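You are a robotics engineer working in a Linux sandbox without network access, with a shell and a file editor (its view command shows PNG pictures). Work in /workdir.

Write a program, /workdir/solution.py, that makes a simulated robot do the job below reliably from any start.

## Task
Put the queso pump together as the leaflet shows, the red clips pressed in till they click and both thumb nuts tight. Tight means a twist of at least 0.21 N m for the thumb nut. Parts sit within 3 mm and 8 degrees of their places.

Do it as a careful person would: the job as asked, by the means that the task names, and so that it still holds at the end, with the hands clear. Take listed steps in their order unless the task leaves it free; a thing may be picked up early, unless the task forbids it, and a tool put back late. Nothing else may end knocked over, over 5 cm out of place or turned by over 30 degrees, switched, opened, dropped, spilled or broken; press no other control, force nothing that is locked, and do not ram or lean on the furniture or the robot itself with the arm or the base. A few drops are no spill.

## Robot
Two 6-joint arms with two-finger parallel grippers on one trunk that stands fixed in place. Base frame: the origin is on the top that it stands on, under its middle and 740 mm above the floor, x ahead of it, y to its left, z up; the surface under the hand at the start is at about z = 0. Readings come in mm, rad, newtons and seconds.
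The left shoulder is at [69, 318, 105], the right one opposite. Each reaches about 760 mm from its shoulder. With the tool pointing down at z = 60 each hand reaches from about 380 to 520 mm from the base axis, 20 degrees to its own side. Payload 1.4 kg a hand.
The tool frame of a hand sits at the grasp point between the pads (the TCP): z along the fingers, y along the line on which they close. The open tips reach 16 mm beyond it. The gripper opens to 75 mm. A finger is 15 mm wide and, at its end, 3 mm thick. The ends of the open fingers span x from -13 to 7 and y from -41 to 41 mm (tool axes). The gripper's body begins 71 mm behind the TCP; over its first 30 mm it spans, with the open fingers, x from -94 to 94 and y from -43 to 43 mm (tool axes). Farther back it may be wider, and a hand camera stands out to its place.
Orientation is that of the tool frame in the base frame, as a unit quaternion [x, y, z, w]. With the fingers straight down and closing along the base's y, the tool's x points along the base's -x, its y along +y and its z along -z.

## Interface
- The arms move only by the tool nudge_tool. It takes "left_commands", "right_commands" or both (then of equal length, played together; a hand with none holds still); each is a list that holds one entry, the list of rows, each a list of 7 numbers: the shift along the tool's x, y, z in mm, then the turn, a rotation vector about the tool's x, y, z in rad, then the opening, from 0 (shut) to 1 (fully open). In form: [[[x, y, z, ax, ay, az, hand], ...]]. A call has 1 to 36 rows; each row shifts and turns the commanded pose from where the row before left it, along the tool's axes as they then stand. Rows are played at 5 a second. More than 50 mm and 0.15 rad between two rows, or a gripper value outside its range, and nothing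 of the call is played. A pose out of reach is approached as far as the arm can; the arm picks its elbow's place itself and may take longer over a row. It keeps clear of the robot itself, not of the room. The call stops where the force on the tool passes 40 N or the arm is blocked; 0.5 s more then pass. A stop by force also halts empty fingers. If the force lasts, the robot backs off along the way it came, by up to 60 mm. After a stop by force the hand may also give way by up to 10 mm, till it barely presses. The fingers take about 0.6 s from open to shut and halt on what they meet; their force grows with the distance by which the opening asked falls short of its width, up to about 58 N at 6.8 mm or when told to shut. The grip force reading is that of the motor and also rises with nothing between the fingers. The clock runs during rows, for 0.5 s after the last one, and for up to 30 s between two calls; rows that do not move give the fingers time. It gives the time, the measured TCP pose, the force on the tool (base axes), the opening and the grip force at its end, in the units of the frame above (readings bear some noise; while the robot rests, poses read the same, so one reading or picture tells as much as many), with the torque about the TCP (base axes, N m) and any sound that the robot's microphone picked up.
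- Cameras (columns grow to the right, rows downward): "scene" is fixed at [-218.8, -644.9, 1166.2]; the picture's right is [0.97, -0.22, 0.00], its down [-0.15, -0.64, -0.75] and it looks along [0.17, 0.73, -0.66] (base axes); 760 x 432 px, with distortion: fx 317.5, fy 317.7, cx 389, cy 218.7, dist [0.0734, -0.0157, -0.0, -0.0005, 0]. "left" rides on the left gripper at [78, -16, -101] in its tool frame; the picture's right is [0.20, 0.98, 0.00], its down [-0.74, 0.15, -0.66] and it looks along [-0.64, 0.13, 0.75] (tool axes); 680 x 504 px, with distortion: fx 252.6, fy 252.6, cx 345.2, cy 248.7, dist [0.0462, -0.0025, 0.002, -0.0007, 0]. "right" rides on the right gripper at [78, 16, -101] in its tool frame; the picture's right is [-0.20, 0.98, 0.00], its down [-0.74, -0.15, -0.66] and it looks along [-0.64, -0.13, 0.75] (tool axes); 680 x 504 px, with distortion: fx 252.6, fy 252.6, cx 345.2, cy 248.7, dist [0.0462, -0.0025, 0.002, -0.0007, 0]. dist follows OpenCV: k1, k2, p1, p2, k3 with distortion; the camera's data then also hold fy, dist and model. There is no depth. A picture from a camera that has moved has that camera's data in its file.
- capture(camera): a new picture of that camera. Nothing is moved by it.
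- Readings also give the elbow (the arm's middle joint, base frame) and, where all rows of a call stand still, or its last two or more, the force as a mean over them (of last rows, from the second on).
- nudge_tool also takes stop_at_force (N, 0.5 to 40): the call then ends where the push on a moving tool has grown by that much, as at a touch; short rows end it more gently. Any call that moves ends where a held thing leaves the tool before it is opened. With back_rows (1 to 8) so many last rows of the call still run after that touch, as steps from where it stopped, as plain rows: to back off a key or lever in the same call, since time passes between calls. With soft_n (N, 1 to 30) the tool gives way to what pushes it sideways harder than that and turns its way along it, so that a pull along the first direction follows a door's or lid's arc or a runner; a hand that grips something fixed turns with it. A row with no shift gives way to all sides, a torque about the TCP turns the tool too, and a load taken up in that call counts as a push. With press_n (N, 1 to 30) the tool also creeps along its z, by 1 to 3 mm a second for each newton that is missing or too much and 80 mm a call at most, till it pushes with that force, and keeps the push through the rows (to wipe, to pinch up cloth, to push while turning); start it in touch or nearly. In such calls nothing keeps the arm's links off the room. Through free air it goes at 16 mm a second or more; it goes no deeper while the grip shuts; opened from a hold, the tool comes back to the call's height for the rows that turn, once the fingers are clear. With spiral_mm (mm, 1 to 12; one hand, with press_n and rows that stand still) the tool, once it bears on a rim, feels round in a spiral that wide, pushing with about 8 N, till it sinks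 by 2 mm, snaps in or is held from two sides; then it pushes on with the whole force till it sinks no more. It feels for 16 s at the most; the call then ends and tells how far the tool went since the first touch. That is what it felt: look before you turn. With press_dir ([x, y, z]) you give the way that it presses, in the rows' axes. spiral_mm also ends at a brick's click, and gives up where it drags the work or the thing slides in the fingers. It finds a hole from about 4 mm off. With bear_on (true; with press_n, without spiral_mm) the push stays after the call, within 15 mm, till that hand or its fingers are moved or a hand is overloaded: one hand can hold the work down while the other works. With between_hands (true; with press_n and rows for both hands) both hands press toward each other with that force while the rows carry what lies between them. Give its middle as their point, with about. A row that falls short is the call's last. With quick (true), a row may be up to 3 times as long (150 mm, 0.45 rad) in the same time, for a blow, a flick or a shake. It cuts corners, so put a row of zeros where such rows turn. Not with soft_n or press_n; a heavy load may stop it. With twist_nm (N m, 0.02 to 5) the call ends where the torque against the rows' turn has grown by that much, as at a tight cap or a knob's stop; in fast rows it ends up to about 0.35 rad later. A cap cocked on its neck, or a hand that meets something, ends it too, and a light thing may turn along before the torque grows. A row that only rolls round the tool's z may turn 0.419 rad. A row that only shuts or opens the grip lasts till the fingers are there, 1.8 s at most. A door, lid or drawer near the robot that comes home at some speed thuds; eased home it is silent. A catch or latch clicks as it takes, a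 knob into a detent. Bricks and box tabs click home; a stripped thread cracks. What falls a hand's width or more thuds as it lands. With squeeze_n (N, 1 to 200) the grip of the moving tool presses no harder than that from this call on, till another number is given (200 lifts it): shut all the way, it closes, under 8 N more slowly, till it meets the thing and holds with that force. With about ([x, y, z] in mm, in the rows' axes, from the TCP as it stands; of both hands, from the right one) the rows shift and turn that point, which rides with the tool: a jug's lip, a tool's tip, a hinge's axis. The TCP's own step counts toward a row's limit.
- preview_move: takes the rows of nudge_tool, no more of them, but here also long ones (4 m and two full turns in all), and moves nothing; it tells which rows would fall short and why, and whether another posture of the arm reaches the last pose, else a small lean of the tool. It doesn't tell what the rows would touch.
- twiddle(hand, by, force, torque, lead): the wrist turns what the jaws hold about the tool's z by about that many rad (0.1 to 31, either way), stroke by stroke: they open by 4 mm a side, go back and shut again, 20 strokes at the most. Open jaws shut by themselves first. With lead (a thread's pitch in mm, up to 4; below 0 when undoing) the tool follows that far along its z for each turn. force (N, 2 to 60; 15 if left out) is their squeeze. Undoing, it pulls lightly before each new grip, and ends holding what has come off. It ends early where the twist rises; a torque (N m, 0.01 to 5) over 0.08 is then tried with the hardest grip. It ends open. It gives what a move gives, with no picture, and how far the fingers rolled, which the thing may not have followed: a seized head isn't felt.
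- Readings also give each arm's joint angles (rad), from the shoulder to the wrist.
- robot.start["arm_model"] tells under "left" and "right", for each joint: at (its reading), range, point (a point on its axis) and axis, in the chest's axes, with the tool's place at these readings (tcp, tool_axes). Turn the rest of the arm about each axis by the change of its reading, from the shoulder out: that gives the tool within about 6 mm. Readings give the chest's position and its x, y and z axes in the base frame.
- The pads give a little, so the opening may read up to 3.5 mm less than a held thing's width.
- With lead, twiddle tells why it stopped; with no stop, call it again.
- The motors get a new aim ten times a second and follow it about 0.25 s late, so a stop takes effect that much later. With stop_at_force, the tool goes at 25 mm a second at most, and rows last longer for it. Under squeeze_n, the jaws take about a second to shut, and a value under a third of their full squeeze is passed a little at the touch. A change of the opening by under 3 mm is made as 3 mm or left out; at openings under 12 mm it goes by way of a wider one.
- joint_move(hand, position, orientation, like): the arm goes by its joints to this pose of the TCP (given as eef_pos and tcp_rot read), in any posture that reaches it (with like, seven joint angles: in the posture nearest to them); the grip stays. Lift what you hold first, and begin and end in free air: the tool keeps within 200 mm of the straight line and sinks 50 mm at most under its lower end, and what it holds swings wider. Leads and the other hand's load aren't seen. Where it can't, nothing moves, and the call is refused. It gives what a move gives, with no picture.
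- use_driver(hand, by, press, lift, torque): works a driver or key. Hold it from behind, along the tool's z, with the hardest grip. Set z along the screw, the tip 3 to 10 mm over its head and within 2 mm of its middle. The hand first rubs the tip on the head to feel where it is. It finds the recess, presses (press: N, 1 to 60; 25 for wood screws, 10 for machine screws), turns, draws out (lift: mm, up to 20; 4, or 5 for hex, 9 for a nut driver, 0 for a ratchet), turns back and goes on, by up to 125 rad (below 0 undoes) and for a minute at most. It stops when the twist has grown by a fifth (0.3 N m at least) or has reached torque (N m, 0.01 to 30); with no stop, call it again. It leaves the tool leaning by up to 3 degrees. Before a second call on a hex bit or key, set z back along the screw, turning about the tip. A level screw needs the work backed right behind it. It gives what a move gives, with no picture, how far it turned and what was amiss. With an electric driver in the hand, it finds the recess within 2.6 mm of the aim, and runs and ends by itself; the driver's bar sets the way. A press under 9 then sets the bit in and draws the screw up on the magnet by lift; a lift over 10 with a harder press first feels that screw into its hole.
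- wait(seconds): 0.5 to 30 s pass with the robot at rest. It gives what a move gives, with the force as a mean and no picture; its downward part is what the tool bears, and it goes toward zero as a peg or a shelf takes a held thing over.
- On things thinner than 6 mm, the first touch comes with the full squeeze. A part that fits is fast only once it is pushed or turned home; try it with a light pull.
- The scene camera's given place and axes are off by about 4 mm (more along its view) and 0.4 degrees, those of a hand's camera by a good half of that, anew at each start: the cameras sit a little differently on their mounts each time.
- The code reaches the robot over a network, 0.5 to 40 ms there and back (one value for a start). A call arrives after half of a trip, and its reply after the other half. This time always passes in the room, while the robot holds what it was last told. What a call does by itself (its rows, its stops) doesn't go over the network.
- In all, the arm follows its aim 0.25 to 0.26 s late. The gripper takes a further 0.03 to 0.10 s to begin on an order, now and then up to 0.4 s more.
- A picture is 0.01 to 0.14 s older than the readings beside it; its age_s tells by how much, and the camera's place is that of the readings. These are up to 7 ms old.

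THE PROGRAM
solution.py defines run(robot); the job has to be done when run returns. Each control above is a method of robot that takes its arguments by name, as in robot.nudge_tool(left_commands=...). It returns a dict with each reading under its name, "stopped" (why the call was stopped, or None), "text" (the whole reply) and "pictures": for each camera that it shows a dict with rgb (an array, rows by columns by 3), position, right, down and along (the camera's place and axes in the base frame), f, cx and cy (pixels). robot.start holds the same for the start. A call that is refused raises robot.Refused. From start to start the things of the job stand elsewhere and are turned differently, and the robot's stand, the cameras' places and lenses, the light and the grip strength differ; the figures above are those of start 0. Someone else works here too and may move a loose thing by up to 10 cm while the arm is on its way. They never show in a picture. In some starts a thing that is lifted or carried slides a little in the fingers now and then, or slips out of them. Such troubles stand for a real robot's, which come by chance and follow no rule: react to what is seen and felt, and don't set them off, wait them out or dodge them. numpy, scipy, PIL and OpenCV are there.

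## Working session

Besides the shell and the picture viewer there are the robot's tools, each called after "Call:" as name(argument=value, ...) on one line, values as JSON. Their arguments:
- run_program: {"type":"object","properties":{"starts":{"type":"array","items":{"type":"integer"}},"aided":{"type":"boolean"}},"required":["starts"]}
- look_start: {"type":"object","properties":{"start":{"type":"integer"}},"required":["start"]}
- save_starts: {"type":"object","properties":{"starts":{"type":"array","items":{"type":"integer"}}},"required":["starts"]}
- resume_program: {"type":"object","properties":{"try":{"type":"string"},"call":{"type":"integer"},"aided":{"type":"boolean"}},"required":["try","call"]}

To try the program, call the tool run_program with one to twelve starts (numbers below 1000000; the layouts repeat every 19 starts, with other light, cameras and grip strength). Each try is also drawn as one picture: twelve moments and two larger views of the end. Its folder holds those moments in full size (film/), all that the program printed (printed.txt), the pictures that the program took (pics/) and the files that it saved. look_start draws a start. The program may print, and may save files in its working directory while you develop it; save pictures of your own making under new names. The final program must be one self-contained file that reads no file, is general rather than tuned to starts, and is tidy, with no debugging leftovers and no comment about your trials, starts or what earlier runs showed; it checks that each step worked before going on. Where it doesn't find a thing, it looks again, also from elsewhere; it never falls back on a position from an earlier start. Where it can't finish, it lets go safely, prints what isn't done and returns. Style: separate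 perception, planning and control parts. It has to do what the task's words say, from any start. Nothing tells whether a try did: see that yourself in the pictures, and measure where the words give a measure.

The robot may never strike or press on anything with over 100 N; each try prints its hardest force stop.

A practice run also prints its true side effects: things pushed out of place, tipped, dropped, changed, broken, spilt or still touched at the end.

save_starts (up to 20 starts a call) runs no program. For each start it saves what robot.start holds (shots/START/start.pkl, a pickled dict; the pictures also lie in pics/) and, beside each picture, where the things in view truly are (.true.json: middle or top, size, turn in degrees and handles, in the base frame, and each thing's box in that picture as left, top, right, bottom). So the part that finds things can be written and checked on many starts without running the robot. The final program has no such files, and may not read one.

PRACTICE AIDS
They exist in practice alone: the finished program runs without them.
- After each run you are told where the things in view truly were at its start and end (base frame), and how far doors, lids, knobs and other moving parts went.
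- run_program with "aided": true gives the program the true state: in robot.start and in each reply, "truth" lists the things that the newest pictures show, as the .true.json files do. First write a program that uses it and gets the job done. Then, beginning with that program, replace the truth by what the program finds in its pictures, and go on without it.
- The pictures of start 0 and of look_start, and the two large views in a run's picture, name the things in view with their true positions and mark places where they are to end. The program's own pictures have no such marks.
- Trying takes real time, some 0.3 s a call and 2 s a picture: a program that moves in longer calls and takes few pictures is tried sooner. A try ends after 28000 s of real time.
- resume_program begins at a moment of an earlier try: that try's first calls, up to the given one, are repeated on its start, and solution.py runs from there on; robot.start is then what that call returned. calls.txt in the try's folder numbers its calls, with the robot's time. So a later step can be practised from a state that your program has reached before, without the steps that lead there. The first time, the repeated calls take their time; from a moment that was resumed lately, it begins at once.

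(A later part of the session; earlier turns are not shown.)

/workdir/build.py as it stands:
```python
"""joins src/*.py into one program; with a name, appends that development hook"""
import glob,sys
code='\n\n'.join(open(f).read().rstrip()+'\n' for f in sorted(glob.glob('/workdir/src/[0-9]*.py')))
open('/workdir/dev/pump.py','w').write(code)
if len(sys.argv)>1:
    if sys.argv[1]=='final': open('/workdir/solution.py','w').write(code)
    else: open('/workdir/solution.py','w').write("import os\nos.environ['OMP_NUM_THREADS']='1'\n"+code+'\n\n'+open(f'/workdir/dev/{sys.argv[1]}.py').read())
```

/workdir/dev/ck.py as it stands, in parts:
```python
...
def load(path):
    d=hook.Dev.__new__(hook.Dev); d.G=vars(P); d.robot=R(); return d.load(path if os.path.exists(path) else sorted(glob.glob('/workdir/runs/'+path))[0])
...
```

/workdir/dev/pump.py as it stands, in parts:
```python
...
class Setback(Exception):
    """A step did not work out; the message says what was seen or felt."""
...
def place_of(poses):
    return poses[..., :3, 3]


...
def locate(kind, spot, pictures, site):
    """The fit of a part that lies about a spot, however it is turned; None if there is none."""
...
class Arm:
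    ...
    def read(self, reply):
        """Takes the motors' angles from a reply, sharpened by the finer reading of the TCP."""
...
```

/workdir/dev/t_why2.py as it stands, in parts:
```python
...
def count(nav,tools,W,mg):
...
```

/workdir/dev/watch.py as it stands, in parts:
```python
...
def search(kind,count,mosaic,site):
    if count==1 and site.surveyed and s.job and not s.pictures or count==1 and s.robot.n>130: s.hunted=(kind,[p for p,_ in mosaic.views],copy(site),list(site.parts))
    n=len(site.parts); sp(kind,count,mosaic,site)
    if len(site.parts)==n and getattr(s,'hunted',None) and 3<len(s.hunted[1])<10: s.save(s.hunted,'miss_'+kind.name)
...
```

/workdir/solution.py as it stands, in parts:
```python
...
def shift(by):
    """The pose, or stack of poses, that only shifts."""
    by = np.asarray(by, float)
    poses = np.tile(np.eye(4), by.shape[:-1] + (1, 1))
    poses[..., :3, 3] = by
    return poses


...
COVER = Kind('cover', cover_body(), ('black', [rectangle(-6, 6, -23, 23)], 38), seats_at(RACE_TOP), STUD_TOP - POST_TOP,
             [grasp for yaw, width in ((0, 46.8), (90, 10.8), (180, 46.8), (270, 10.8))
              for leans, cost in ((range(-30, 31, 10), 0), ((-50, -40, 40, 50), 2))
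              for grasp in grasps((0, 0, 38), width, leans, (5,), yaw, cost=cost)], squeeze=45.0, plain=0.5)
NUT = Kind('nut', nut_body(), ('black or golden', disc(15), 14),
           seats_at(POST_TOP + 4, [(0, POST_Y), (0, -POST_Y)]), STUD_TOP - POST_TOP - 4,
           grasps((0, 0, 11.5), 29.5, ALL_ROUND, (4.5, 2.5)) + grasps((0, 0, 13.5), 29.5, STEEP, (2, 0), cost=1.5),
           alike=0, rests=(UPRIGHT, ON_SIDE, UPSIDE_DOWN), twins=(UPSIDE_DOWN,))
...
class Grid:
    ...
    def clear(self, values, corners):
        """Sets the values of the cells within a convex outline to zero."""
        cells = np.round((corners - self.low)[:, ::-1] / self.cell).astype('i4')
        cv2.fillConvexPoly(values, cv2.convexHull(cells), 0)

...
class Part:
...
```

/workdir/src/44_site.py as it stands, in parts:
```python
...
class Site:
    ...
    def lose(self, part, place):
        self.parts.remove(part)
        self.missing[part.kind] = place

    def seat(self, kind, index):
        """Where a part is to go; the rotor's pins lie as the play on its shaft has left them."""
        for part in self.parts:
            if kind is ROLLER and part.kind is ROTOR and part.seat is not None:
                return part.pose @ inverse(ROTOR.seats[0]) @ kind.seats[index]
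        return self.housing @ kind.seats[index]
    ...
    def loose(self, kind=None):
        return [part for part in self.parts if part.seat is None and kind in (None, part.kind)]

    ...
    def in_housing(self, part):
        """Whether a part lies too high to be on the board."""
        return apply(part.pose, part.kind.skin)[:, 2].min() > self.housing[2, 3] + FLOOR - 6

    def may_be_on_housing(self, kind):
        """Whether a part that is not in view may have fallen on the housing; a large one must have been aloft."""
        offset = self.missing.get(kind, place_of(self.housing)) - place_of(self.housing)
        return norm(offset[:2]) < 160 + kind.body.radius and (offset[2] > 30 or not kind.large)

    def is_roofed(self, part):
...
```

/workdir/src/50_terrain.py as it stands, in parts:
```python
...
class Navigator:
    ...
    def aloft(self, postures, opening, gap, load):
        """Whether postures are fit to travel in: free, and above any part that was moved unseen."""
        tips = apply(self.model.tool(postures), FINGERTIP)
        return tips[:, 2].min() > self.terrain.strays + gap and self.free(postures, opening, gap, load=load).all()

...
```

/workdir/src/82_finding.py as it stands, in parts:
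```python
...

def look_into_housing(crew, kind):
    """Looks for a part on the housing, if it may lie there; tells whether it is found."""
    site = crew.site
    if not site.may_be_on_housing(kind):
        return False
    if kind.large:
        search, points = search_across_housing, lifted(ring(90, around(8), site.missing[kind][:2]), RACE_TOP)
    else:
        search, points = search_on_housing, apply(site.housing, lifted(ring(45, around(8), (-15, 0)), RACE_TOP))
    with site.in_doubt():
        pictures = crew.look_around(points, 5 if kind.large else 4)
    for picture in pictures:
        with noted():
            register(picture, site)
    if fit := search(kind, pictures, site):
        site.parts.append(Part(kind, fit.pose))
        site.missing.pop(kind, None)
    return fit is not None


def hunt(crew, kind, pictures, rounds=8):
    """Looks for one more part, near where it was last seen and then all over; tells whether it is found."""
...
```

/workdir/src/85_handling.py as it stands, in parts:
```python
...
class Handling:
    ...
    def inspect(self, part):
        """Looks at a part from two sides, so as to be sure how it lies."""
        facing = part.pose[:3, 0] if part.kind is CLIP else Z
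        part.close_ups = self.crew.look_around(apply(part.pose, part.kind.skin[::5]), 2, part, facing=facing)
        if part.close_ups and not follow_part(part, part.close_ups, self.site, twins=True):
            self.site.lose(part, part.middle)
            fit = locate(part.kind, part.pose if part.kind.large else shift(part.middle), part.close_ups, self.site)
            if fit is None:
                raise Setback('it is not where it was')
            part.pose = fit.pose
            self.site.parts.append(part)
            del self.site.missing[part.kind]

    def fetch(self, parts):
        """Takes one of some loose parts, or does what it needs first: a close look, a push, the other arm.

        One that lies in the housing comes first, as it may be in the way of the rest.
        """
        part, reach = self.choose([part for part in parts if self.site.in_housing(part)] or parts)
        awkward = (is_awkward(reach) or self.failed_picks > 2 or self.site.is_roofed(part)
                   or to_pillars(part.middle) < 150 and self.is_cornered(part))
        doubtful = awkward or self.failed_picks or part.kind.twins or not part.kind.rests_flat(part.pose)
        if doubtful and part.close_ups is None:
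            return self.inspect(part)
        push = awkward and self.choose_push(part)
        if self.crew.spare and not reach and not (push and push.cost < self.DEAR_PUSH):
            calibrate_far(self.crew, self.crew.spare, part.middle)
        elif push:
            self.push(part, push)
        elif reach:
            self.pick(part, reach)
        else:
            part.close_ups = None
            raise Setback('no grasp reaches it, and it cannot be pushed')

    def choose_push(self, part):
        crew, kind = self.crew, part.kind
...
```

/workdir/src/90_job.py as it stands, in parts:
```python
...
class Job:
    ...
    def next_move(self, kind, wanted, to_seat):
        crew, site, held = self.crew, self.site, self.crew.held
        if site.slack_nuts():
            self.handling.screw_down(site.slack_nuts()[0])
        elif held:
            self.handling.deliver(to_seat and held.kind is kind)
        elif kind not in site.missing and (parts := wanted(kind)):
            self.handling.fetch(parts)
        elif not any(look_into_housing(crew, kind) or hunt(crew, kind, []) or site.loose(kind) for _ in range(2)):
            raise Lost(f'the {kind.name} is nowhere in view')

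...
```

```bash
cd /workdir; grep -n "may_be_on_housing\|\.lose(\|\.missing\|look_into_housing" src/*.py dev/watch.py
python3 - <<'E'
def sub(f,a,b):
    s=open(f).read(); assert s.count(a)==1,(f,a,s.count(a)); open(f,'w').write(s.replace(a,b))
sub('src/44_site.py','''        self.missing[part.kind] = place

''','''        self.missing[part.kind] = place

    def doubt(self, part):
        """Forgets a part that may have been a false find; unless it is large, it counts as lost on the ground."""
        self.lose(part, part.middle * (1, 1, part.kind.large))

''')
sub('src/44_site.py','''        """Whether a part that is not in view may have fallen on the housing; a large one must have been aloft."""
        offset = self.missing.get(kind, place_of(self.housing)) - place_of(self.housing)
        return norm(offset[:2]) < 160 + kind.body.radius and (offset[2] > 30 or not kind.large)
''','''        """Whether a part was aloft near the housing when it went missing, or is small and has left no trace."""
        if kind not in self.missing:
            return not kind.large
        offset = self.missing[kind] - place_of(self.housing)
        return norm(offset[:2]) < 160 + kind.body.radius and offset[2] > 30
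''')
sub('src/85_handling.py','''            self.site.lose(part, part.middle)
            fit = locate(''','''            self.site.doubt(part)
            fit = locate(''')
sub('src/85_handling.py','''                self.site.lose(part, part.middle)
                raise Setback('it is not where it was')''','''                self.site.doubt(part)
                raise Setback('it is not where it was')''')
sub('src/85_handling.py','''            part.close_ups = None
            raise Setback('no grasp''','''            part.close_ups = None
            if self.site.in_housing(part) and not part.kind.large:
                self.site.doubt(part)
            raise Setback('no grasp''')
sub('src/82_finding.py','''def look_into_housing(crew, kind):''','''def find_part(crew, kind):
    """Looks for one more part on the housing and on the ground, at the likelier place first."""
    searches = [lambda: look_into_housing(crew, kind), lambda: hunt(crew, kind, [])]
    return any(search() for search in (searches if crew.site.may_be_on_housing(kind) else searches[::-1]))


def look_into_housing(crew, kind):''')
sub('src/90_job.py','any(look_into_housing(crew, kind) or hunt(crew, kind, []) or site.loose(kind) for _ in range(2))','any(find_part(crew, kind) or site.loose(kind) for _ in range(2))')
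E
awk 'length>120' src/*.py; diff -r src_bak_039 src; grep -n -B8 -A8 may_be_on_housing src/50_terrain.py
```

```text
src/44_site.py:63:        self.missing[part.kind] = place
src/44_site.py:115:    def may_be_on_housing(self, kind):
src/44_site.py:117:        offset = self.missing.get(kind, place_of(self.housing)) - place_of(self.housing)
src/50_terrain.py:17:        self.strays = BOARD_TOP + (46 if COVER in site.missing else 26)      # how high a part may lie unseen
src/50_terrain.py:24:        if any(kind.large and site.may_be_on_housing(kind) for kind in site.missing):
src/82_finding.py:117:def look_into_housing(crew, kind):
src/82_finding.py:120:    if not site.may_be_on_housing(kind):
src/82_finding.py:123:        search, points = search_across_housing, lifted(ring(90, around(8), site.missing[kind][:2]), RACE_TOP)
src/82_finding.py:133:        site.missing.pop(kind, None)
src/82_finding.py:139:    site, known, last_seen = crew.site, len(crew.site.parts), crew.site.missing.get(kind)
src/82_finding.py:165:                site.missing.pop(kind, None)
src/82_finding.py:168:        site.missing.pop(kind, None)
src/85_handling.py:56:            self.site.lose(part, part.middle)
src/85_handling.py:62:            del self.site.missing[part.kind]
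src/85_handling.py:99:        self.site.lose(part, part.middle + push.shift)
src/85_handling.py:118:                self.site.lose(part, part.middle)
src/85_handling.py:260:            self.site.lose(part, part.middle)
src/90_job.py:32:            return not (self.crew.held or kind in self.site.missing or self.handling.cornered(kind))
src/90_job.py:65:        elif kind not in site.missing and (parts := wanted(kind)):
src/90_job.py:67:        elif not any(look_into_housing(crew, kind) or hunt(crew, kind, []) or site.loose(kind) for _ in range(2)):
src/90_job.py:77:                self.site.missing[held.kind], crew.held = place_of(held.pose), None
diff -r src_bak_039/44_site.py src/44_site.py
64a65,68
>     def doubt(self, part):
>         """Forgets a part that may have been a false find; unless it is large, it counts as lost on the ground."""
>         self.lose(part, part.middle * (1, 1, part.kind.large))
> 
116,118c120,124
<         """Whether a part that is not in view may have fallen on the housing; a large one must have been aloft."""
<         offset = self.missing.get(kind, place_of(self.housing)) - place_of(self.housing)
<         return norm(offset[:2]) < 160 + kind.body.radius and (offset[2] > 30 or not kind.large)
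---
>         """Whether a part was aloft near the housing when it went missing, or is small and has left no trace."""
>         if kind not in self.missing:
>             return not kind.large
>         offset = self.missing[kind] - place_of(self.housing)
>         return norm(offset[:2]) < 160 + kind.body.radius and offset[2] > 30
diff -r src_bak_039/82_finding.py src/82_finding.py
116a117,122
> def find_part(crew, kind):
>     """Looks for one more part on the housing and on the ground, at the likelier place first."""
>     searches = [lambda: look_into_housing(crew, kind), lambda: hunt(crew, kind, [])]
>     return any(search() for search in (searches if crew.site.may_be_on_housing(kind) else searches[::-1]))
> 
> 
diff -r src_bak_039/85_handling.py src/85_handling.py
56c56
<             self.site.lose(part, part.middle)
---
>             self.site.doubt(part)
83a84,85
>             if self.site.in_housing(part) and not part.kind.large:
>                 self.site.doubt(part)
118c120
<                 self.site.lose(part, part.middle)
---
>                 self.site.doubt(part)
diff -r src_bak_039/90_job.py src/90_job.py
67c67
<         elif not any(look_into_housing(crew, kind) or hunt(crew, kind, []) or site.loose(kind) for _ in range(2)):
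---
>         elif not any(find_part(crew, kind) or site.loose(kind) for _ in range(2)):
16-        self.widened = {}
17-        self.strays = BOARD_TOP + (46 if COVER in site.missing else 26)      # how high a part may lie unseen
18-        if site.surveyed:
19-            known = apply(site.board, lifted(rectangle(-800, 600, -540, 540), 0))[:, :2] - self.CORNER
20-            cv2.fillConvexPoly(self.heights, known[:, ::-1].astype('i4'), 0)
21-            self.add_prism(apply(site.board, BOARD.corners)[:, :2], BOARD_TOP)
22-            for body, pose in site.bodies(without):
23-                self.add(body, pose)
24:        if any(kind.large and site.may_be_on_housing(kind) for kind in site.missing):
25-            self.add_disc(place_of(site.housing), 170, 165)
26-        for outline, top in site.heaps:
27-            self.add_prism(outline, top)
28-        doubt = 10 if site.surveyed else 40
29-        depth, half_width, height = LEAFLET.corners.max(0)
30-        for x in np.arange(0, depth, 6):
31-            strip = rectangle(x - doubt, depth + 60, -half_width - doubt, half_width + doubt)
32-            self.add_prism(apply(site.leaflet, lifted(strip, 0))[:, :2],
```

```bash
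cd /workdir; python3 build.py final && python3 -m py_compile solution.py && cat > dev/t_z2.py <<'E'
from ck import *
job=load('040_start298/ck_0615_nut.pkl'); site=job.site; crew=job.crew
site.parts=[p for p in site.parts if p.seat is not None]
log=[]
def look(crew,kind):
    if site.may_be_on_housing(kind): log.append('housing')
    return False
def hunt_(crew,kind,pics):
    log.append('ground')
    if not kind.large: site.missing.pop(kind,None)
    return False
P.look_into_housing,P.hunt=look,hunt_
h=place_of(site.housing)
for name,kind,where in (('pushed on board',NUT,h+(110,-80,9)),('dropped over housing',NUT,h+(10,-60,140)),('dropped far off',NUT,h+(0,-330,140)),('no trace',NUT,None),('cover aloft',COVER,h+(0,0,140)),('cover on board',COVER,h+(0,-200,5))):
    site.missing={} if where is None else {kind:where}; log.clear(); P.find_part(crew,kind); print(name,log)
p=Part(NUT,site.housing@shift((-67,-20,72))); site.parts.append(p); site.missing={}; site.doubt(p); log.clear(); P.find_part(crew,NUT); print('refuted on housing',log)
E
cd dev; OMP_NUM_THREADS=1 python3 t_z2.py
```

```text
pushed on board ['ground', 'housing']
dropped over housing ['housing', 'ground']
dropped far off ['ground', 'housing']
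no trace ['housing', 'ground']
cover aloft ['housing', 'ground']
cover on board ['ground']
refuted on housing ['ground', 'housing']
```

Call:
run_program(starts=[302,303,304,305,306,307,308,309,310,311,312,313])

```text
start 302: the program ran to its end; ended at 2139 s after 1353 calls; force stops 0; side effects: none; picture: runs/041_start302/film.png
truly, at the start (base frame, mm): pump housing middle [223.0, 336.0, 68.0], turned -2.0 degrees; bronze bush middle [404.0, 388.0, 17.0], turned -48.0 degrees; black rotor middle [400.0, 523.0, 29.0], turned 147.0 degrees; white roller middle [429.0, 330.0, 22.0], turned -129.0 degrees; white roller middle [232.0, 474.0, 22.0], turned 9.0 degrees; white roller middle [322.0, 34.0, 22.0], turned 10.0 degrees; blue retainer middle [181.0, 567.0, 22.0], turned -93.0 degrees; pump tube middle [330.0, 641.0, 19.0], turned -96.0 degrees; clear cover middle [411.0, 135.0, 35.0], turned -90.0 degrees; red tube clip middle [168.0, 465.0, 18.0], turned 32.0 degrees; red tube clip middle [257.0, 148.0, 18.0], turned 96.0 degrees; thumb nut middle [258.0, 204.0, 21.0], turned 125.0 degrees; thumb nut middle [277.0, 79.0, 21.0], turned 118.0 degrees; brown prep board middle [436.0, 350.0, 6.0], turned -90.0 degrees; queso pump leaflet middle [603.0, 350.0, 145.0], turned -90.0 degrees; loose red shirt middle [272.0, -147.0, 44.0], its own corners (two of the hem, then the upper outer ends) [[177.0, -157.0, 5.0], [282.0, -128.0, 2.0], [192.0, -277.0, 12.0], [202.0, -88.0, 1.0]], the middle of its top edge [383.0, -180.0, 5.0], 12% lying open
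truly, at the end (base frame, mm): pump housing middle [219.0, 334.0, 68.0], turned -1.0 degrees; black rotor middle [219.0, 345.0, 76.0], turned 178.0 degrees; white roller middle [234.0, 359.0, 76.0], turned 13.0 degrees; white roller middle [233.0, 330.0, 76.0], turned -79.0 degrees; white roller middle [205.0, 361.0, 75.0], turned -128.0 degrees; white roller middle [203.0, 331.0, 75.0], turned 98.0 degrees; blue retainer middle [218.0, 345.0, 95.0], turned 179.0 degrees; pump tube middle [219.0, 311.0, 75.0], turned -1.0 degrees; clear cover middle [218.0, 345.0, 108.0], turned -1.0 degrees; red tube clip middle [178.0, 268.0, 84.0], turned -1.0 degrees; red tube clip middle [257.0, 267.0, 86.0], turned -2.0 degrees; thumb nut middle [146.0, 347.0, 120.0], turned 78.0 degrees; thumb nut middle [290.0, 344.0, 124.0], turned 164.0 degrees; loose red shirt middle [272.0, -147.0, 44.0], its own corners (two of the hem, then the upper outer ends) [[177.0, -157.0, 5.0], [282.0, -128.0, 2.0], [192.0, -277.0, 12.0], [202.0, -88.0, 1.0]], the middle of its top edge [383.0, -180.0, 5.0], 12% lying open
clip: it is not where it was
clip: the fingers stop 6 mm from their place
done: the pump is together and both nuts are tight

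start 303: the program ran to its end; ended at 1775 s after 874 calls; force stops 0; side effects: none; picture: runs/041_start303/film.png
truly, at the start (base frame, mm): pump housing middle [325.0, 350.0, 70.0], turned -90.0 degrees; bronze bush middle [203.0, 477.0, 17.0], turned -128.0 degrees; black rotor middle [447.0, 566.0, 29.0], turned 107.0 degrees; white roller middle [173.0, 10.0, 10.0], turned -139.0 degrees; white roller middle [397.0, 27.0, 22.0], turned -174.0 degrees; blue retainer middle [295.0, 619.0, 22.0], turned -178.0 degrees; pump tube middle [156.0, 662.0, 15.0], turned -74.0 degrees; clear cover middle [411.0, 135.0, 35.0], turned -90.0 degrees; red tube clip middle [337.0, 11.0, 15.0], turned 137.0 degrees; thumb nut middle [171.0, 219.0, 21.0], turned -88.0 degrees; thumb nut middle [296.0, 130.0, 21.0], turned -90.0 degrees; loose red shirt middle [272.0, -147.0, 44.0], its own corners (two of the hem, then the upper outer ends) [[177.0, -157.0, 5.0], [282.0, -128.0, 2.0], [192.0, -277.0, 12.0], [202.0, -88.0, 1.0]], the middle of its top edge [383.0, -180.0, 5.0], 12% lying open; brown prep board middle [436.0, 350.0, 6.0], turned -90.0 degrees; white salsa cup middle [212.0, 655.0, -301.0], turned -90.0 degrees; folded crew shirt middle [346.0, -278.0, -289.0], turned -89.0 degrees; green salsa cup middle [212.0, 570.0, -301.0], turned -90.0 degrees
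truly, at the end (base frame, mm): pump housing middle [325.0, 350.0, 70.0], turned -90.0 degrees; black rotor middle [335.0, 350.0, 78.0], turned 90.0 degrees; white roller middle [321.0, 365.0, 77.0], turned -42.0 degrees; blue retainer middle [336.0, 350.0, 97.0], turned 180.0 degrees; pump tube middle [301.0, 350.0, 77.0], turned -90.0 degrees; clear cover middle [337.0, 350.0, 110.0], turned -90.0 degrees; red tube clip middle [258.0, 390.0, 87.0], turned 90.0 degrees; red tube clip middle [258.0, 311.0, 87.0], turned 90.0 degrees; thumb nut middle [336.0, 422.0, 124.0], turned -76.0 degrees; thumb nut middle [336.0, 278.0, 124.0], turned 23.0 degrees; loose red shirt middle [272.0, -147.0, 43.0], its own corners (two of the hem, then the upper outer ends) [[177.0, -157.0, 5.0], [282.0, -128.0, 2.0], [192.0, -277.0, 12.0], [202.0, -88.0, 1.0]], the middle of its top edge [383.0, -180.0, 5.0], 12% lying open; folded crew shirt middle [346.0, -278.0, -289.0], turned -89.0 degrees; folded crew shirt middle [361.0, -281.0, -309.0], turned -91.0 degrees; shirt board middle [352.0, -280.0, -324.0], turned -90.0 degrees
clip: the left arm was stopped: fell short
tube: it does not show in its seat
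cover: it has slipped in the fingers
done: the pump is together and both nuts are tight

start 304: the program ran to its end; ended at 1803 s after 946 calls; force stops 0; side effects: none; picture: runs/041_start304/film.png
truly, at the start (base frame, mm): pump housing middle [325.0, 350.0, 70.0], turned -90.0 degrees; bronze bush middle [160.0, 583.0, 13.0], turned 63.0 degrees; black rotor middle [311.0, 500.0, 29.0], turned -90.0 degrees; white roller middle [249.0, 519.0, 22.0], turned -78.0 degrees; white roller middle [147.0, 673.0, 9.0], turned 85.0 degrees; white roller middle [145.0, 81.0, 10.0], turned 92.0 degrees; white roller middle [388.0, 24.0, 22.0], turned 173.0 degrees; blue retainer middle [256.0, 679.0, 22.0], turned -156.0 degrees; pump tube middle [421.0, 572.0, 19.0], turned 0.0 degrees; clear cover middle [411.0, 135.0, 35.0], turned -90.0 degrees; red tube clip middle [157.0, 248.0, 14.0], turned -166.0 degrees; red tube clip middle [252.0, 111.0, 18.0], turned 140.0 degrees; thumb nut middle [180.0, 432.0, 21.0], turned 88.0 degrees; thumb nut middle [280.0, -23.0, 9.0], turned -56.0 degrees; loose red shirt middle [272.0, -147.0, 44.0], its own corners (two of the hem, then the upper outer ends) [[177.0, -157.0, 5.0], [282.0, -128.0, 2.0], [192.0, -277.0, 12.0], [202.0, -88.0, 1.0]], the middle of its top edge [383.0, -180.0, 5.0], 12% lying open; brown prep board middle [436.0, 350.0, 6.0], turned -90.0 degrees
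truly, at the end (base frame, mm): pump housing middle [325.0, 350.0, 70.0], turned -90.0 degrees; black rotor middle [336.0, 350.0, 78.0], turned -89.0 degrees; white roller middle [320.0, 365.0, 77.0], turned 93.0 degrees; white roller middle [350.0, 365.0, 77.0], turned -62.0 degrees; blue retainer middle [335.0, 350.0, 97.0], turned -180.0 degrees; pump tube middle [302.0, 350.0, 77.0], turned -90.0 degrees; clear cover middle [335.0, 349.0, 110.0], turned -90.0 degrees; red tube clip middle [258.0, 311.0, 87.0], turned -90.0 degrees; red tube clip middle [258.0, 390.0, 87.0], turned -90.0 degrees; thumb nut middle [336.0, 278.0, 124.0], turned -22.0 degrees; thumb nut middle [336.0, 422.0, 124.0], turned 164.0 degrees; loose red shirt middle [272.0, -147.0, 44.0], its own corners (two of the hem, then the upper outer ends) [[177.0, -157.0, 5.0], [282.0, -128.0, 2.0], [192.0, -277.0, 12.0], [202.0, -88.0, 1.0]], the middle of its top edge [383.0, -180.0, 5.0], 12% lying open
clip: it sticks 13 mm above its seat
nut: it is not where it was
nut: it is not where it was
nut: it is not where it was
done: the pump is together and both nuts are tight

start 305: the program ran to its end; ended at 1515 s after 754 calls; force stops 0; side effects: none; picture: runs/041_start305/film.png
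truly, at the start (base frame, mm): pump housing middle [325.0, -50.0, 70.0], turned -90.0 degrees; bronze bush middle [186.0, 276.0, 17.0], turned 147.0 degrees; black rotor middle [250.0, 118.0, 29.0], turned 101.0 degrees; white roller middle [478.0, 61.0, 22.0], turned 59.0 degrees; white roller middle [191.0, 164.0, 22.0], turned -148.0 degrees; white roller middle [180.0, -360.0, 22.0], turned -95.0 degrees; white roller middle [315.0, -313.0, 22.0], turned -172.0 degrees; blue retainer middle [314.0, 244.0, 22.0], turned -55.0 degrees; pump tube middle [421.0, 172.0, 19.0], turned 0.0 degrees; clear cover middle [411.0, -265.0, 35.0], turned -90.0 degrees; red tube clip middle [79.0, -53.0, 6.0], turned 41.0 degrees; red tube clip middle [285.0, -387.0, 15.0], turned 44.0 degrees; thumb nut middle [183.0, -19.0, 21.0], turned -69.0 degrees; thumb nut middle [463.0, -90.0, 21.0], turned 62.0 degrees; brown prep board middle [436.0, -50.0, 6.0], turned -90.0 degrees; loose red shirt middle [272.0, -547.0, 44.0], its own corners (two of the hem, then the upper outer ends) [[177.0, -557.0, 5.0], [282.0, -528.0, 2.0], [192.0, -677.0, 12.0], [202.0, -488.0, 1.0]], the middle of its top edge [383.0, -580.0, 5.0], 12% lying open
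truly, at the end (base frame, mm): pump housing middle [325.0, -50.0, 70.0], turned -90.0 degrees; black rotor middle [335.0, -50.0, 78.0], turned 91.0 degrees; white roller middle [350.0, -35.0, 77.0], turned -126.0 degrees; white roller middle [321.0, -36.0, 77.0], turned 178.0 degrees; white roller middle [321.0, -65.0, 77.0], turned 11.0 degrees; white roller middle [351.0, -65.0, 77.0], turned -42.0 degrees; blue retainer middle [335.0, -50.0, 97.0], turned -89.0 degrees; pump tube middle [302.0, -50.0, 77.0], turned -91.0 degrees; clear cover middle [336.0, -49.0, 110.0], turned -90.0 degrees; red tube clip middle [258.0, -10.0, 87.0], turned 90.0 degrees; red tube clip middle [258.0, -89.0, 87.0], turned -90.0 degrees; thumb nut middle [335.0, -122.0, 124.0], turned -109.0 degrees; thumb nut middle [336.0, 22.0, 124.0], turned -1.0 degrees; loose red shirt middle [272.0, -547.0, 44.0], its own corners (two of the hem, then the upper outer ends) [[177.0, -557.0, 5.0], [282.0, -528.0, 2.0], [192.0, -677.0, 12.0], [202.0, -488.0, 1.0]], the middle of its top edge [383.0, -580.0, 5.0], 12% lying open
roller: it sticks 25 mm above its seat
done: the pump is together and both nuts are tight

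start 306: the program ran to its end; ended at 1524 s after 789 calls; force stops 0; side effects: none; picture: runs/041_start306/film.png
truly, at the start (base frame, mm): pump housing middle [300.0, 279.0, 70.0], turned 79.0 degrees; bronze bush middle [195.0, 684.0, 14.0], turned -166.0 degrees; black rotor middle [295.0, 534.0, 29.0], turned -91.0 degrees; white roller middle [214.0, 44.0, 22.0], turned 2.0 degrees; white roller middle [307.0, 133.0, 22.0], turned -94.0 degrees; blue retainer middle [398.0, 687.0, 20.0], turned 52.0 degrees; pump tube middle [421.0, 552.0, 19.0], turned -6.0 degrees; clear cover middle [398.0, 69.0, 35.0], turned -95.0 degrees; red tube clip middle [174.0, 180.0, 18.0], turned -137.0 degrees; red tube clip middle [428.0, 298.0, 18.0], turned -89.0 degrees; thumb nut middle [140.0, 228.0, 9.0], turned -102.0 degrees; brown prep board middle [436.0, 350.0, 6.0], turned -90.0 degrees; queso pump leaflet middle [603.0, 350.0, 145.0], turned -90.0 degrees; loose red shirt middle [272.0, -147.0, 44.0], its own corners (two of the hem, then the upper outer ends) [[177.0, -157.0, 5.0], [282.0, -128.0, 2.0], [192.0, -277.0, 12.0], [202.0, -88.0, 1.0]], the middle of its top edge [383.0, -180.0, 5.0], 12% lying open
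truly, at the end (base frame, mm): pump housing middle [300.0, 279.0, 70.0], turned 79.0 degrees; black rotor middle [289.0, 281.0, 78.0], turned -98.0 degrees; white roller middle [276.0, 298.0, 77.0], turned -155.0 degrees; white roller middle [272.0, 269.0, 77.0], turned -104.0 degrees; white roller middle [301.0, 264.0, 77.0], turned 114.0 degrees; white roller middle [305.0, 294.0, 77.0], turned -32.0 degrees; blue retainer middle [289.0, 281.0, 97.0], turned -9.0 degrees; pump tube middle [323.0, 274.0, 77.0], turned 79.0 degrees; clear cover middle [289.0, 281.0, 110.0], turned 79.0 degrees; red tube clip middle [373.0, 305.0, 87.0], turned 79.0 degrees; red tube clip middle [358.0, 228.0, 87.0], turned 80.0 degrees; thumb nut middle [302.0, 352.0, 124.0], turned -67.0 degrees; thumb nut middle [275.0, 210.0, 124.0], turned -129.0 degrees; loose red shirt middle [272.0, -147.0, 44.0], its own corners (two of the hem, then the upper outer ends) [[177.0, -157.0, 5.0], [282.0, -128.0, 2.0], [192.0, -277.0, 12.0], [202.0, -88.0, 1.0]], the middle of its top edge [383.0, -180.0, 5.0], 12% lying open
done: the pump is together and both nuts are tight

start 307: the program ran to its end; ended at 1570 s after 811 calls; force stops 0; side effects: none; picture: runs/041_start307/film.png
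truly, at the start (base frame, mm): pump housing middle [309.0, 355.0, 70.0], turned -88.0 degrees; bronze bush middle [165.0, 571.0, 17.0], turned 81.0 degrees; black rotor middle [256.0, 661.0, 29.0], turned 9.0 degrees; white roller middle [458.0, 467.0, 22.0], turned 37.0 degrees; white roller middle [350.0, 505.0, 22.0], turned -39.0 degrees; white roller middle [191.0, -5.0, 9.0], turned -2.0 degrees; white roller middle [272.0, 30.0, 22.0], turned 117.0 degrees; blue retainer middle [404.0, 484.0, 22.0], turned -179.0 degrees; pump tube middle [415.0, 627.0, 19.0], turned 176.0 degrees; clear cover middle [401.0, 142.0, 35.0], turned -88.0 degrees; red tube clip middle [173.0, 386.0, 18.0], turned 125.0 degrees; red tube clip middle [160.0, 144.0, 18.0], turned -51.0 degrees; thumb nut middle [263.0, 196.0, 21.0], turned -38.0 degrees; thumb nut middle [286.0, 134.0, 21.0], turned -88.0 degrees; loose red shirt middle [272.0, -147.0, 44.0], its own corners (two of the hem, then the upper outer ends) [[177.0, -157.0, 5.0], [282.0, -128.0, 2.0], [192.0, -277.0, 12.0], [202.0, -88.0, 1.0]], the middle of its top edge [383.0, -180.0, 5.0], 12% lying open; brown prep board middle [420.0, 358.0, 6.0], turned -88.0 degrees
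truly, at the end (base frame, mm): pump housing middle [309.0, 355.0, 70.0], turned -88.0 degrees; black rotor middle [320.0, 355.0, 78.0], turned 3.0 degrees; white roller middle [304.0, 369.0, 77.0], turned -47.0 degrees; blue retainer middle [320.0, 355.0, 97.0], turned -178.0 degrees; pump tube middle [286.0, 354.0, 77.0], turned -88.0 degrees; clear cover middle [321.0, 355.0, 110.0], turned -88.0 degrees; red tube clip middle [243.0, 313.0, 87.0], turned 90.0 degrees; red tube clip middle [241.0, 392.0, 87.0], turned 91.0 degrees; thumb nut middle [318.0, 427.0, 124.0], turned -7.0 degrees; thumb nut middle [322.0, 283.0, 124.0], turned -78.0 degrees; loose red shirt middle [272.0, -147.0, 44.0], its own corners (two of the hem, then the upper outer ends) [[177.0, -157.0, 5.0], [282.0, -128.0, 2.0], [192.0, -277.0, 12.0], [202.0, -88.0, 1.0]], the middle of its top edge [383.0, -180.0, 5.0], 12% lying open
rotor: it is not where it was
clip: it has been pushed aside on the way to its seat
clip: it has been pushed aside on the way to its seat
clip: it has been pushed aside on the way to its seat
done: the pump is together and both nuts are tight

start 308: the program ran to its end; ended at 2109 s after 1125 calls; force stops 0; side effects: none; picture: runs/041_start308/film.png
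truly, at the start (base frame, mm): pump housing middle [325.0, 350.0, 70.0], turned -90.0 degrees; bronze bush middle [470.0, 414.0, 17.0], turned -119.0 degrees; black rotor middle [415.0, 533.0, 29.0], turned -62.0 degrees; white roller middle [262.0, 697.0, 9.0], turned -172.0 degrees; white roller middle [144.0, 479.0, 9.0], turned 89.0 degrees; white roller middle [223.0, -14.0, 9.0], turned 180.0 degrees; white roller middle [247.0, 108.0, 22.0], turned -3.0 degrees; blue retainer middle [308.0, 567.0, 22.0], turned -84.0 degrees; pump tube middle [464.0, 668.0, 19.0], turned 114.0 degrees; clear cover middle [411.0, 135.0, 35.0], turned -90.0 degrees; red tube clip middle [159.0, 159.0, 15.0], turned -76.0 degrees; red tube clip middle [319.0, 140.0, 18.0], turned -149.0 degrees; thumb nut middle [358.0, 10.0, 14.0], turned 178.0 degrees; loose red shirt middle [272.0, -147.0, 44.0], its own corners (two of the hem, then the upper outer ends) [[177.0, -157.0, 5.0], [282.0, -128.0, 2.0], [192.0, -277.0, 12.0], [202.0, -88.0, 1.0]], the middle of its top edge [383.0, -180.0, 5.0], 12% lying open; brown prep board middle [436.0, 350.0, 6.0], turned -90.0 degrees
truly, at the end (base frame, mm): pump housing middle [325.0, 350.0, 70.0], turned -90.0 degrees; black rotor middle [336.0, 350.0, 78.0], turned -91.0 degrees; white roller middle [322.0, 365.0, 77.0], turned -78.0 degrees; white roller middle [352.0, 364.0, 77.0], turned -91.0 degrees; white roller middle [350.0, 334.0, 77.0], turned -107.0 degrees; white roller middle [321.0, 336.0, 77.0], turned 78.0 degrees; blue retainer middle [336.0, 350.0, 97.0], turned -90.0 degrees; pump tube middle [302.0, 350.0, 77.0], turned -90.0 degrees; clear cover middle [336.0, 351.0, 110.0], turned -91.0 degrees; red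 tube clip middle [258.0, 311.0, 87.0], turned 91.0 degrees; red tube clip middle [258.0, 390.0, 87.0], turned 90.0 degrees; thumb nut middle [336.0, 422.0, 124.0], turned -166.0 degrees; thumb nut middle [336.0, 278.0, 124.0], turned -169.0 degrees; loose red shirt middle [272.0, -146.0, 42.0], its own corners (two of the hem, then the upper outer ends) [[177.0, -157.0, 5.0], [282.0, -128.0, 2.0], [192.0, -277.0, 12.0], [202.0, -88.0, 1.0]], the middle of its top edge [383.0, -180.0, 5.0], 12% lying open
nut: the left arm was stopped: fell short
done: the pump is together and both nuts are tight

start 309: the program ran to its end; ended at 1669 s after 833 calls; force stops 0; side effects: none; picture: runs/041_start309/film.png
truly, at the start (base frame, mm): pump housing middle [325.0, -50.0, 70.0], turned -90.0 degrees; bronze bush middle [458.0, 4.0, 17.0], turned -19.0 degrees; black rotor middle [290.0, 152.0, 29.0], turned 2.0 degrees; white roller middle [228.0, 174.0, 22.0], turned 20.0 degrees; white roller middle [478.0, 69.0, 22.0], turned 169.0 degrees; white roller middle [180.0, -362.0, 22.0], turned -92.0 degrees; white roller middle [479.0, -172.0, 22.0], turned 75.0 degrees; blue retainer middle [219.0, 265.0, 22.0], turned 125.0 degrees; pump tube middle [494.0, 248.0, 19.0], turned 108.0 degrees; clear cover middle [420.0, -349.0, 35.0], turned -169.0 degrees; red tube clip middle [309.0, -173.0, 18.0], turned -38.0 degrees; red tube clip middle [243.0, -390.0, 14.0], turned -17.0 degrees; thumb nut middle [155.0, -40.0, 14.0], turned 8.0 degrees; thumb nut middle [443.0, -213.0, 21.0], turned 97.0 degrees; brown prep board middle [436.0, -50.0, 6.0], turned -90.0 degrees; loose red shirt middle [272.0, -547.0, 44.0], its own corners (two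 of the hem, then the upper outer ends) [[177.0, -557.0, 5.0], [282.0, -528.0, 2.0], [192.0, -677.0, 12.0], [202.0, -488.0, 1.0]], the middle of its top edge [383.0, -580.0, 5.0], 12% lying open
truly, at the end (base frame, mm): pump housing middle [325.0, -50.0, 70.0], turned -90.0 degrees; black rotor middle [335.0, -50.0, 78.0], turned 0.0 degrees; white roller middle [350.0, -36.0, 77.0], turned -104.0 degrees; white roller middle [350.0, -66.0, 77.0], turned -15.0 degrees; white roller middle [320.0, -36.0, 77.0], turned 58.0 degrees; blue retainer middle [336.0, -50.0, 97.0], turned 90.0 degrees; pump tube middle [302.0, -50.0, 77.0], turned -90.0 degrees; clear cover middle [336.0, -49.0, 110.0], turned -90.0 degrees; red tube clip middle [258.0, -10.0, 87.0], turned 90.0 degrees; red tube clip middle [258.0, -89.0, 87.0], turned 92.0 degrees; thumb nut middle [336.0, 22.0, 124.0], turned -134.0 degrees; thumb nut middle [336.0, -122.0, 124.0], turned -172.0 degrees; loose red shirt middle [272.0, -547.0, 44.0], its own corners (two of the hem, then the upper outer ends) [[177.0, -557.0, 5.0], [282.0, -528.0, 2.0], [192.0, -677.0, 12.0], [202.0, -488.0, 1.0]], the middle of its top edge [383.0, -580.0, 5.0], 12% lying open
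roller: it has slipped in the fingers
done: the pump is together and both nuts are tight

start 310: the program ran to its end; ended at 1459 s after 783 calls; force stops 0; side effects: none; picture: runs/041_start310/film.png
truly, at the start (base frame, mm): pump housing middle [303.0, 352.0, 70.0], turned -176.0 degrees; bronze bush middle [176.0, 614.0, 17.0], turned -18.0 degrees; black rotor middle [282.0, 496.0, 29.0], turned 72.0 degrees; white roller middle [175.0, 527.0, 22.0], turned 174.0 degrees; white roller middle [285.0, 646.0, 22.0], turned -143.0 degrees; white roller middle [194.0, 66.0, 22.0], turned 164.0 degrees; white roller middle [193.0, 140.0, 22.0], turned -36.0 degrees; blue retainer middle [207.0, 684.0, 21.0], turned 43.0 degrees; pump tube middle [421.0, 572.0, 19.0], turned 0.0 degrees; clear cover middle [362.0, 51.0, 35.0], turned -85.0 degrees; red tube clip middle [129.0, 423.0, 6.0], turned -130.0 degrees; red tube clip middle [262.0, 76.0, 18.0], turned -95.0 degrees; thumb nut middle [271.0, 174.0, 21.0], turned -74.0 degrees; thumb nut middle [440.0, 262.0, 21.0], turned 64.0 degrees; brown prep board middle [436.0, 350.0, 6.0], turned -90.0 degrees; queso pump leaflet middle [603.0, 350.0, 145.0], turned -90.0 degrees
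truly, at the end (base frame, mm): pump housing middle [303.0, 352.0, 70.0], turned -176.0 degrees; black rotor middle [304.0, 341.0, 78.0], turned 3.0 degrees; white roller middle [319.0, 327.0, 77.0], turned 77.0 degrees; white roller middle [288.0, 355.0, 77.0], turned 95.0 degrees; white roller middle [318.0, 357.0, 77.0], turned 165.0 degrees; blue retainer middle [304.0, 341.0, 97.0], turned 4.0 degrees; pump tube middle [301.0, 375.0, 77.0], turned -175.0 degrees; clear cover middle [304.0, 341.0, 110.0], turned -176.0 degrees; red tube clip middle [259.0, 416.0, 87.0], turned 5.0 degrees; red tube clip middle [338.0, 422.0, 87.0], turned 4.0 degrees; thumb nut middle [376.0, 346.0, 124.0], turned -62.0 degrees; thumb nut middle [232.0, 336.0, 124.0], turned 57.0 degrees; loose red shirt middle [272.0, -147.0, 44.0], its own corners (two of the hem, then the upper outer ends) [[177.0, -157.0, 5.0], [282.0, -128.0, 2.0], [192.0, -277.0, 12.0], [202.0, -88.0, 1.0]], the middle of its top edge [383.0, -180.0, 5.0], 12% lying open
clip: the left arm was stopped: fell short
tube: it lies 2.4 mm and 0 degrees from its seat
done: the pump is together and both nuts are tight

start 311: the program ran to its end; ended at 1603 s after 813 calls; force stops 1, the hardest at 41 N; side effects: none; picture: runs/041_start311/film.png
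truly, at the start (base frame, mm): pump housing middle [325.0, -50.0, 70.0], turned -90.0 degrees; bronze bush middle [458.0, 40.0, 17.0], turned -10.0 degrees; black rotor middle [297.0, 115.0, 29.0], turned 149.0 degrees; white roller middle [243.0, 181.0, 22.0], turned 44.0 degrees; white roller middle [145.0, 250.0, 9.0], turned -86.0 degrees; white roller middle [188.0, -369.0, 22.0], turned 21.0 degrees; white roller middle [437.0, -143.0, 22.0], turned -7.0 degrees; blue retainer middle [311.0, 262.0, 22.0], turned -20.0 degrees; pump tube middle [421.0, 172.0, 19.0], turned 0.0 degrees; clear cover middle [411.0, -265.0, 35.0], turned -90.0 degrees; red tube clip middle [180.0, -90.0, 18.0], turned 130.0 degrees; red tube clip middle [310.0, -388.0, 13.0], turned -46.0 degrees; thumb nut middle [133.0, -99.0, 9.0], turned -9.0 degrees; thumb nut middle [323.0, -278.0, 21.0], turned -179.0 degrees; brown prep board middle [436.0, -50.0, 6.0], turned -90.0 degrees; loose red shirt middle [272.0, -547.0, 44.0], its own corners (two of the hem, then the upper outer ends) [[177.0, -557.0, 5.0], [282.0, -528.0, 2.0], [192.0, -677.0, 12.0], [202.0, -488.0, 1.0]], the middle of its top edge [383.0, -580.0, 5.0], 12% lying open
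truly, at the end (base frame, mm): pump housing middle [325.0, -50.0, 70.0], turned -90.0 degrees; black rotor middle [336.0, -51.0, 78.0], turned 180.0 degrees; white roller middle [322.0, -36.0, 77.0], turned 28.0 degrees; white roller middle [351.0, -65.0, 77.0], turned 129.0 degrees; white roller middle [321.0, -65.0, 77.0], turned 126.0 degrees; blue retainer middle [335.0, -50.0, 97.0], turned -90.0 degrees; pump tube middle [302.0, -50.0, 77.0], turned -90.0 degrees; clear cover middle [336.0, -49.0, 110.0], turned -90.0 degrees; red tube clip middle [258.0, -10.0, 87.0], turned -92.0 degrees; red tube clip middle [258.0, -89.0, 87.0], turned -88.0 degrees; thumb nut middle [336.0, -122.0, 124.0], turned -66.0 degrees; thumb nut middle [336.0, 22.0, 124.0], turned 176.0 degrees; loose red shirt middle [272.0, -547.0, 44.0], its own corners (two of the hem, then the upper outer ends) [[177.0, -557.0, 5.0], [282.0, -528.0, 2.0], [192.0, -677.0, 12.0], [202.0, -488.0, 1.0]], the middle of its top edge [383.0, -580.0, 5.0], 12% lying open
clip: the right arm was stopped: stopped in row 5 (right hand): the force on the tool passed its limit at 41 N (the readings are from after the stop); the commanded pose is now the measured one
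done: the pump is together and both nuts are tight

start 312: the program ran to its end; ended at 1360 s after 717 calls; force stops 0; side effects: none; picture: runs/041_start312/film.png
truly, at the start (base frame, mm): pump housing middle [325.0, 350.0, 70.0], turned -90.0 degrees; bronze bush middle [303.0, 564.0, 17.0], turned 114.0 degrees; black rotor middle [157.0, 682.0, 26.0], turned -167.0 degrees; white roller middle [380.0, 463.0, 22.0], turned -158.0 degrees; white roller middle [234.0, 527.0, 22.0], turned 3.0 degrees; white roller middle [154.0, 62.0, 10.0], turned 160.0 degrees; white roller middle [258.0, 68.0, 22.0], turned -73.0 degrees; blue retainer middle [287.0, 661.0, 22.0], turned -142.0 degrees; pump tube middle [421.0, 572.0, 19.0], turned 0.0 degrees; clear cover middle [411.0, 135.0, 35.0], turned -90.0 degrees; red tube clip middle [226.0, 135.0, 29.0], turned -90.0 degrees; thumb nut middle [276.0, 150.0, 21.0], turned 59.0 degrees; thumb nut middle [462.0, 265.0, 21.0], turned 178.0 degrees; loose red shirt middle [272.0, -147.0, 44.0], its own corners (two of the hem, then the upper outer ends) [[177.0, -157.0, 5.0], [282.0, -128.0, 2.0], [192.0, -277.0, 12.0], [202.0, -88.0, 1.0]], the middle of its top edge [383.0, -180.0, 5.0], 12% lying open; brown prep board middle [436.0, 350.0, 6.0], turned -90.0 degrees
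truly, at the end (base frame, mm): pump housing middle [325.0, 350.0, 70.0], turned -90.0 degrees; black rotor middle [336.0, 350.0, 78.0], turned 90.0 degrees; white roller middle [350.0, 365.0, 77.0], turned 162.0 degrees; white roller middle [321.0, 335.0, 77.0], turned -2.0 degrees; white roller middle [350.0, 335.0, 77.0], turned -51.0 degrees; white roller middle [321.0, 364.0, 77.0], turned -67.0 degrees; blue retainer middle [336.0, 350.0, 97.0], turned -180.0 degrees; pump tube middle [302.0, 350.0, 77.0], turned -90.0 degrees; clear cover middle [337.0, 350.0, 110.0], turned -90.0 degrees; red tube clip middle [258.0, 311.0, 87.0], turned 90.0 degrees; red tube clip middle [258.0, 390.0, 87.0], turned 90.0 degrees; thumb nut middle [336.0, 278.0, 124.0], turned 78.0 degrees; thumb nut middle [336.0, 422.0, 124.0], turned -90.0 degrees; loose red shirt middle [272.0, -147.0, 44.0], its own corners (two of the hem, then the upper outer ends) [[177.0, -157.0, 5.0], [282.0, -128.0, 2.0], [192.0, -277.0, 12.0], [202.0, -88.0, 1.0]], the middle of its top edge [383.0, -180.0, 5.0], 12% lying open
clip: it sticks 16 mm above its seat
clip: it sticks 17 mm above its seat
clip: it sticks 16 mm above its seat
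done: the pump is together and both nuts are tight

start 313: the program ran to its end; ended at 1422 s after 739 calls; force stops 0; side effects: none; picture: runs/041_start313/film.png
truly, at the start (base frame, mm): pump housing middle [325.0, 350.0, 70.0], turned -90.0 degrees; bronze bush middle [179.0, 580.0, 17.0], turned -155.0 degrees; black rotor middle [456.0, 387.0, 29.0], turned -78.0 degrees; white roller middle [168.0, 512.0, 22.0], turned -130.0 degrees; white roller middle [246.0, 661.0, 22.0], turned 162.0 degrees; white roller middle [305.0, 86.0, 22.0], turned -129.0 degrees; blue retainer middle [290.0, 581.0, 22.0], turned -103.0 degrees; pump tube middle [421.0, 572.0, 19.0], turned 0.0 degrees; clear cover middle [402.0, 46.0, 35.0], turned 93.0 degrees; red tube clip middle [210.0, 268.0, 18.0], turned 167.0 degrees; red tube clip middle [240.0, 79.0, 18.0], turned 63.0 degrees; thumb nut middle [182.0, 396.0, 21.0], turned 124.0 degrees; thumb nut middle [447.0, 171.0, 21.0], turned 116.0 degrees; brown prep board middle [436.0, 350.0, 6.0], turned -90.0 degrees; queso pump leaflet middle [603.0, 350.0, 145.0], turned -90.0 degrees; loose red shirt middle [272.0, -147.0, 44.0], its own corners (two of the hem, then the upper outer ends) [[177.0, -157.0, 5.0], [282.0, -128.0, 2.0], [192.0, -277.0, 12.0], [202.0, -88.0, 1.0]], the middle of its top edge [383.0, -180.0, 5.0], 12% lying open
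truly, at the end (base frame, mm): pump housing middle [325.0, 350.0, 70.0], turned -90.0 degrees; black rotor middle [336.0, 350.0, 78.0], turned -90.0 degrees; white roller middle [350.0, 365.0, 77.0], turned -141.0 degrees; white roller middle [351.0, 335.0, 77.0], turned -137.0 degrees; white roller middle [321.0, 365.0, 77.0], turned -153.0 degrees; white roller middle [320.0, 336.0, 77.0], turned -59.0 degrees; blue retainer middle [335.0, 350.0, 97.0], turned -179.0 degrees; pump tube middle [301.0, 350.0, 77.0], turned -90.0 degrees; clear cover middle [336.0, 350.0, 110.0], turned -90.0 degrees; red tube clip middle [258.0, 311.0, 87.0], turned 89.0 degrees; red tube clip middle [258.0, 390.0, 87.0], turned 90.0 degrees; thumb nut middle [336.0, 422.0, 124.0], turned -120.0 degrees; thumb nut middle [336.0, 278.0, 124.0], turned -153.0 degrees; loose red shirt middle [272.0, -147.0, 44.0], its own corners (two of the hem, then the upper outer ends) [[177.0, -157.0, 5.0], [282.0, -128.0, 2.0], [192.0, -277.0, 12.0], [202.0, -88.0, 1.0]], the middle of its top edge [383.0, -180.0, 5.0], 12% lying open
cover: something holds it up above its seat
done: the pump is together and both nuts are tight
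```

```bash
cd /workdir; cmp solution.py runs/041_start313/solution.py && echo "solution.py is the tested file"
grep -nE "open\(|pickle|import os|imwrite|imread|truth|DEBUG|TODO|start [0-9]" solution.py; grep -n "^import\|^from" solution.py; grep -c "print(" solution.py; sed -n 1,22p solution.py; grep -n -B6 -A3 "slipped in the fingers\|holds it up" solution.py; grep -n -i "twist\|TIGHT =" solution.py | head -20
python3 - <<'E'
import cv2,numpy as np,glob,os
ims=[]
for s in range(302,314):
    fs=sorted(glob.glob(f'/workdir/runs/041_start{s}/pics/*.png'),key=lambda f:int(os.path.basename(f).split('_')[0]))
    im=cv2.resize(cv2.imread(fs[-2]),(453,336),interpolation=cv2.INTER_AREA); im=(255*(im/255.)**.8).astype('u1')
    cv2.putText(im,f'{s} {os.path.basename(fs[-2])}',(4,16),0,.55,(0,255,255)); ims.append(im)
cv2.imwrite('/workdir/v.png',np.vstack([np.hstack(ims[i:i+4]) for i in range(0,12,4)]))
E
```

```text
solution.py is the tested file
13:from contextlib import contextmanager, suppress
14:from copy import copy
15:from dataclasses import dataclass, field, replace
16:from functools import cached_property, lru_cache
18:import cv2
19:import numpy as np
20:from numpy.linalg import norm
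21:from scipy.ndimage import map_coordinates
22:from scipy.spatial import ConvexHull
23:from scipy.spatial.transform import Rotation
6
"""Puts the queso pump together with two soft arms and their hand cameras.

Lengths are in mm, angles in rad, and a pose is a 4 x 4 matrix.  The parts of the program:

  Geometry    poses.
  Shapes      the pump's parts, the furniture and the hand, as convex solids with their edges.
  Kinematics  where an arm truly is, given its readings, and how to get it somewhere.
  Perception  finds things in pictures and fits their edges; calibrates the arms on the housing.
  Planning    chooses grasps, places to turn a part over, views and paths that touch nothing.
  Control     plays paths on the soft joints, grips and presses.
  Job         the leaflet's steps, each one checked before the next.
"""
from contextlib import contextmanager, suppress
from copy import copy
from dataclasses import dataclass, field, replace
from functools import cached_property, lru_cache

import cv2
import numpy as np
from numpy.linalg import norm
from scipy.ndimage import map_coordinates
from scipy.spatial import ConvexHull
2380-        rows = self.rows_to(np.clip(commands, self.model.low + 0.004, self.model.high - 0.004))
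2381-        self.command = np.clip(commands[-1], self.model.low + 0.004, self.model.high - 0.004)
2382-        for first in range(0, len(rows), self.MOST_ROWS):
2383-            trouble = self.send(rows[first:first + self.MOST_ROWS])
2384-            if trouble and 'left the tool' in trouble:
2385-                self.trust_reading()
2386:                raise Slipped('it has slipped in the fingers')
2387-            if trouble:
2388-                self.back_off(trail, trouble)
2389-                raise (Setback if trouble == 'fell short' else Blocked)(f'the {self.side} arm was stopped: {trouble}')
--
2503-        """Stops at the pose, and learns from the miss, or goes on through it."""
2504-        postures = line_of(self.arm, tool, self.direction, np.linspace(0, -beyond, 4))
2505-        self.arm.follow([self.start(tool)], 0.25)
2506-        self.arm.follow(postures + self.trim, self.SPEED, rest=2)
2507-        if not beyond:
2508-            if self.miss(tool)[2] > 4.6:
2509:                raise Setback('something holds it up above its seat')
2510-            self.trim += postures[0] - self.arm.joints
2511-
2512-    def down(self, tool, depth, speed=0.12):
2575:    MET, TIGHT = 0.19, 0.48           # twists in N m as they read, with the wrist's friction
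2584:    def twist(self):
2605:            met = self.twist > self.MET
2616:        """Goes on in short steps with the hardest grip; tells whether the twist got high enough."""
2618:        lengths, twists = np.linspace(0, self.span, len(self.postures)), [0]
2621:            twists.append(self.twist)
2622:            if min(twists[-2:]) > self.TIGHT - 0.12 and twists[-1] > self.TIGHT:
2625:        return max(twists) > self.TIGHT
3190:        tight = Screwing(arm, change @ tools, opening, site.seat(NUT, nut.seat)).screw(THREAD / PITCH + 3)
```

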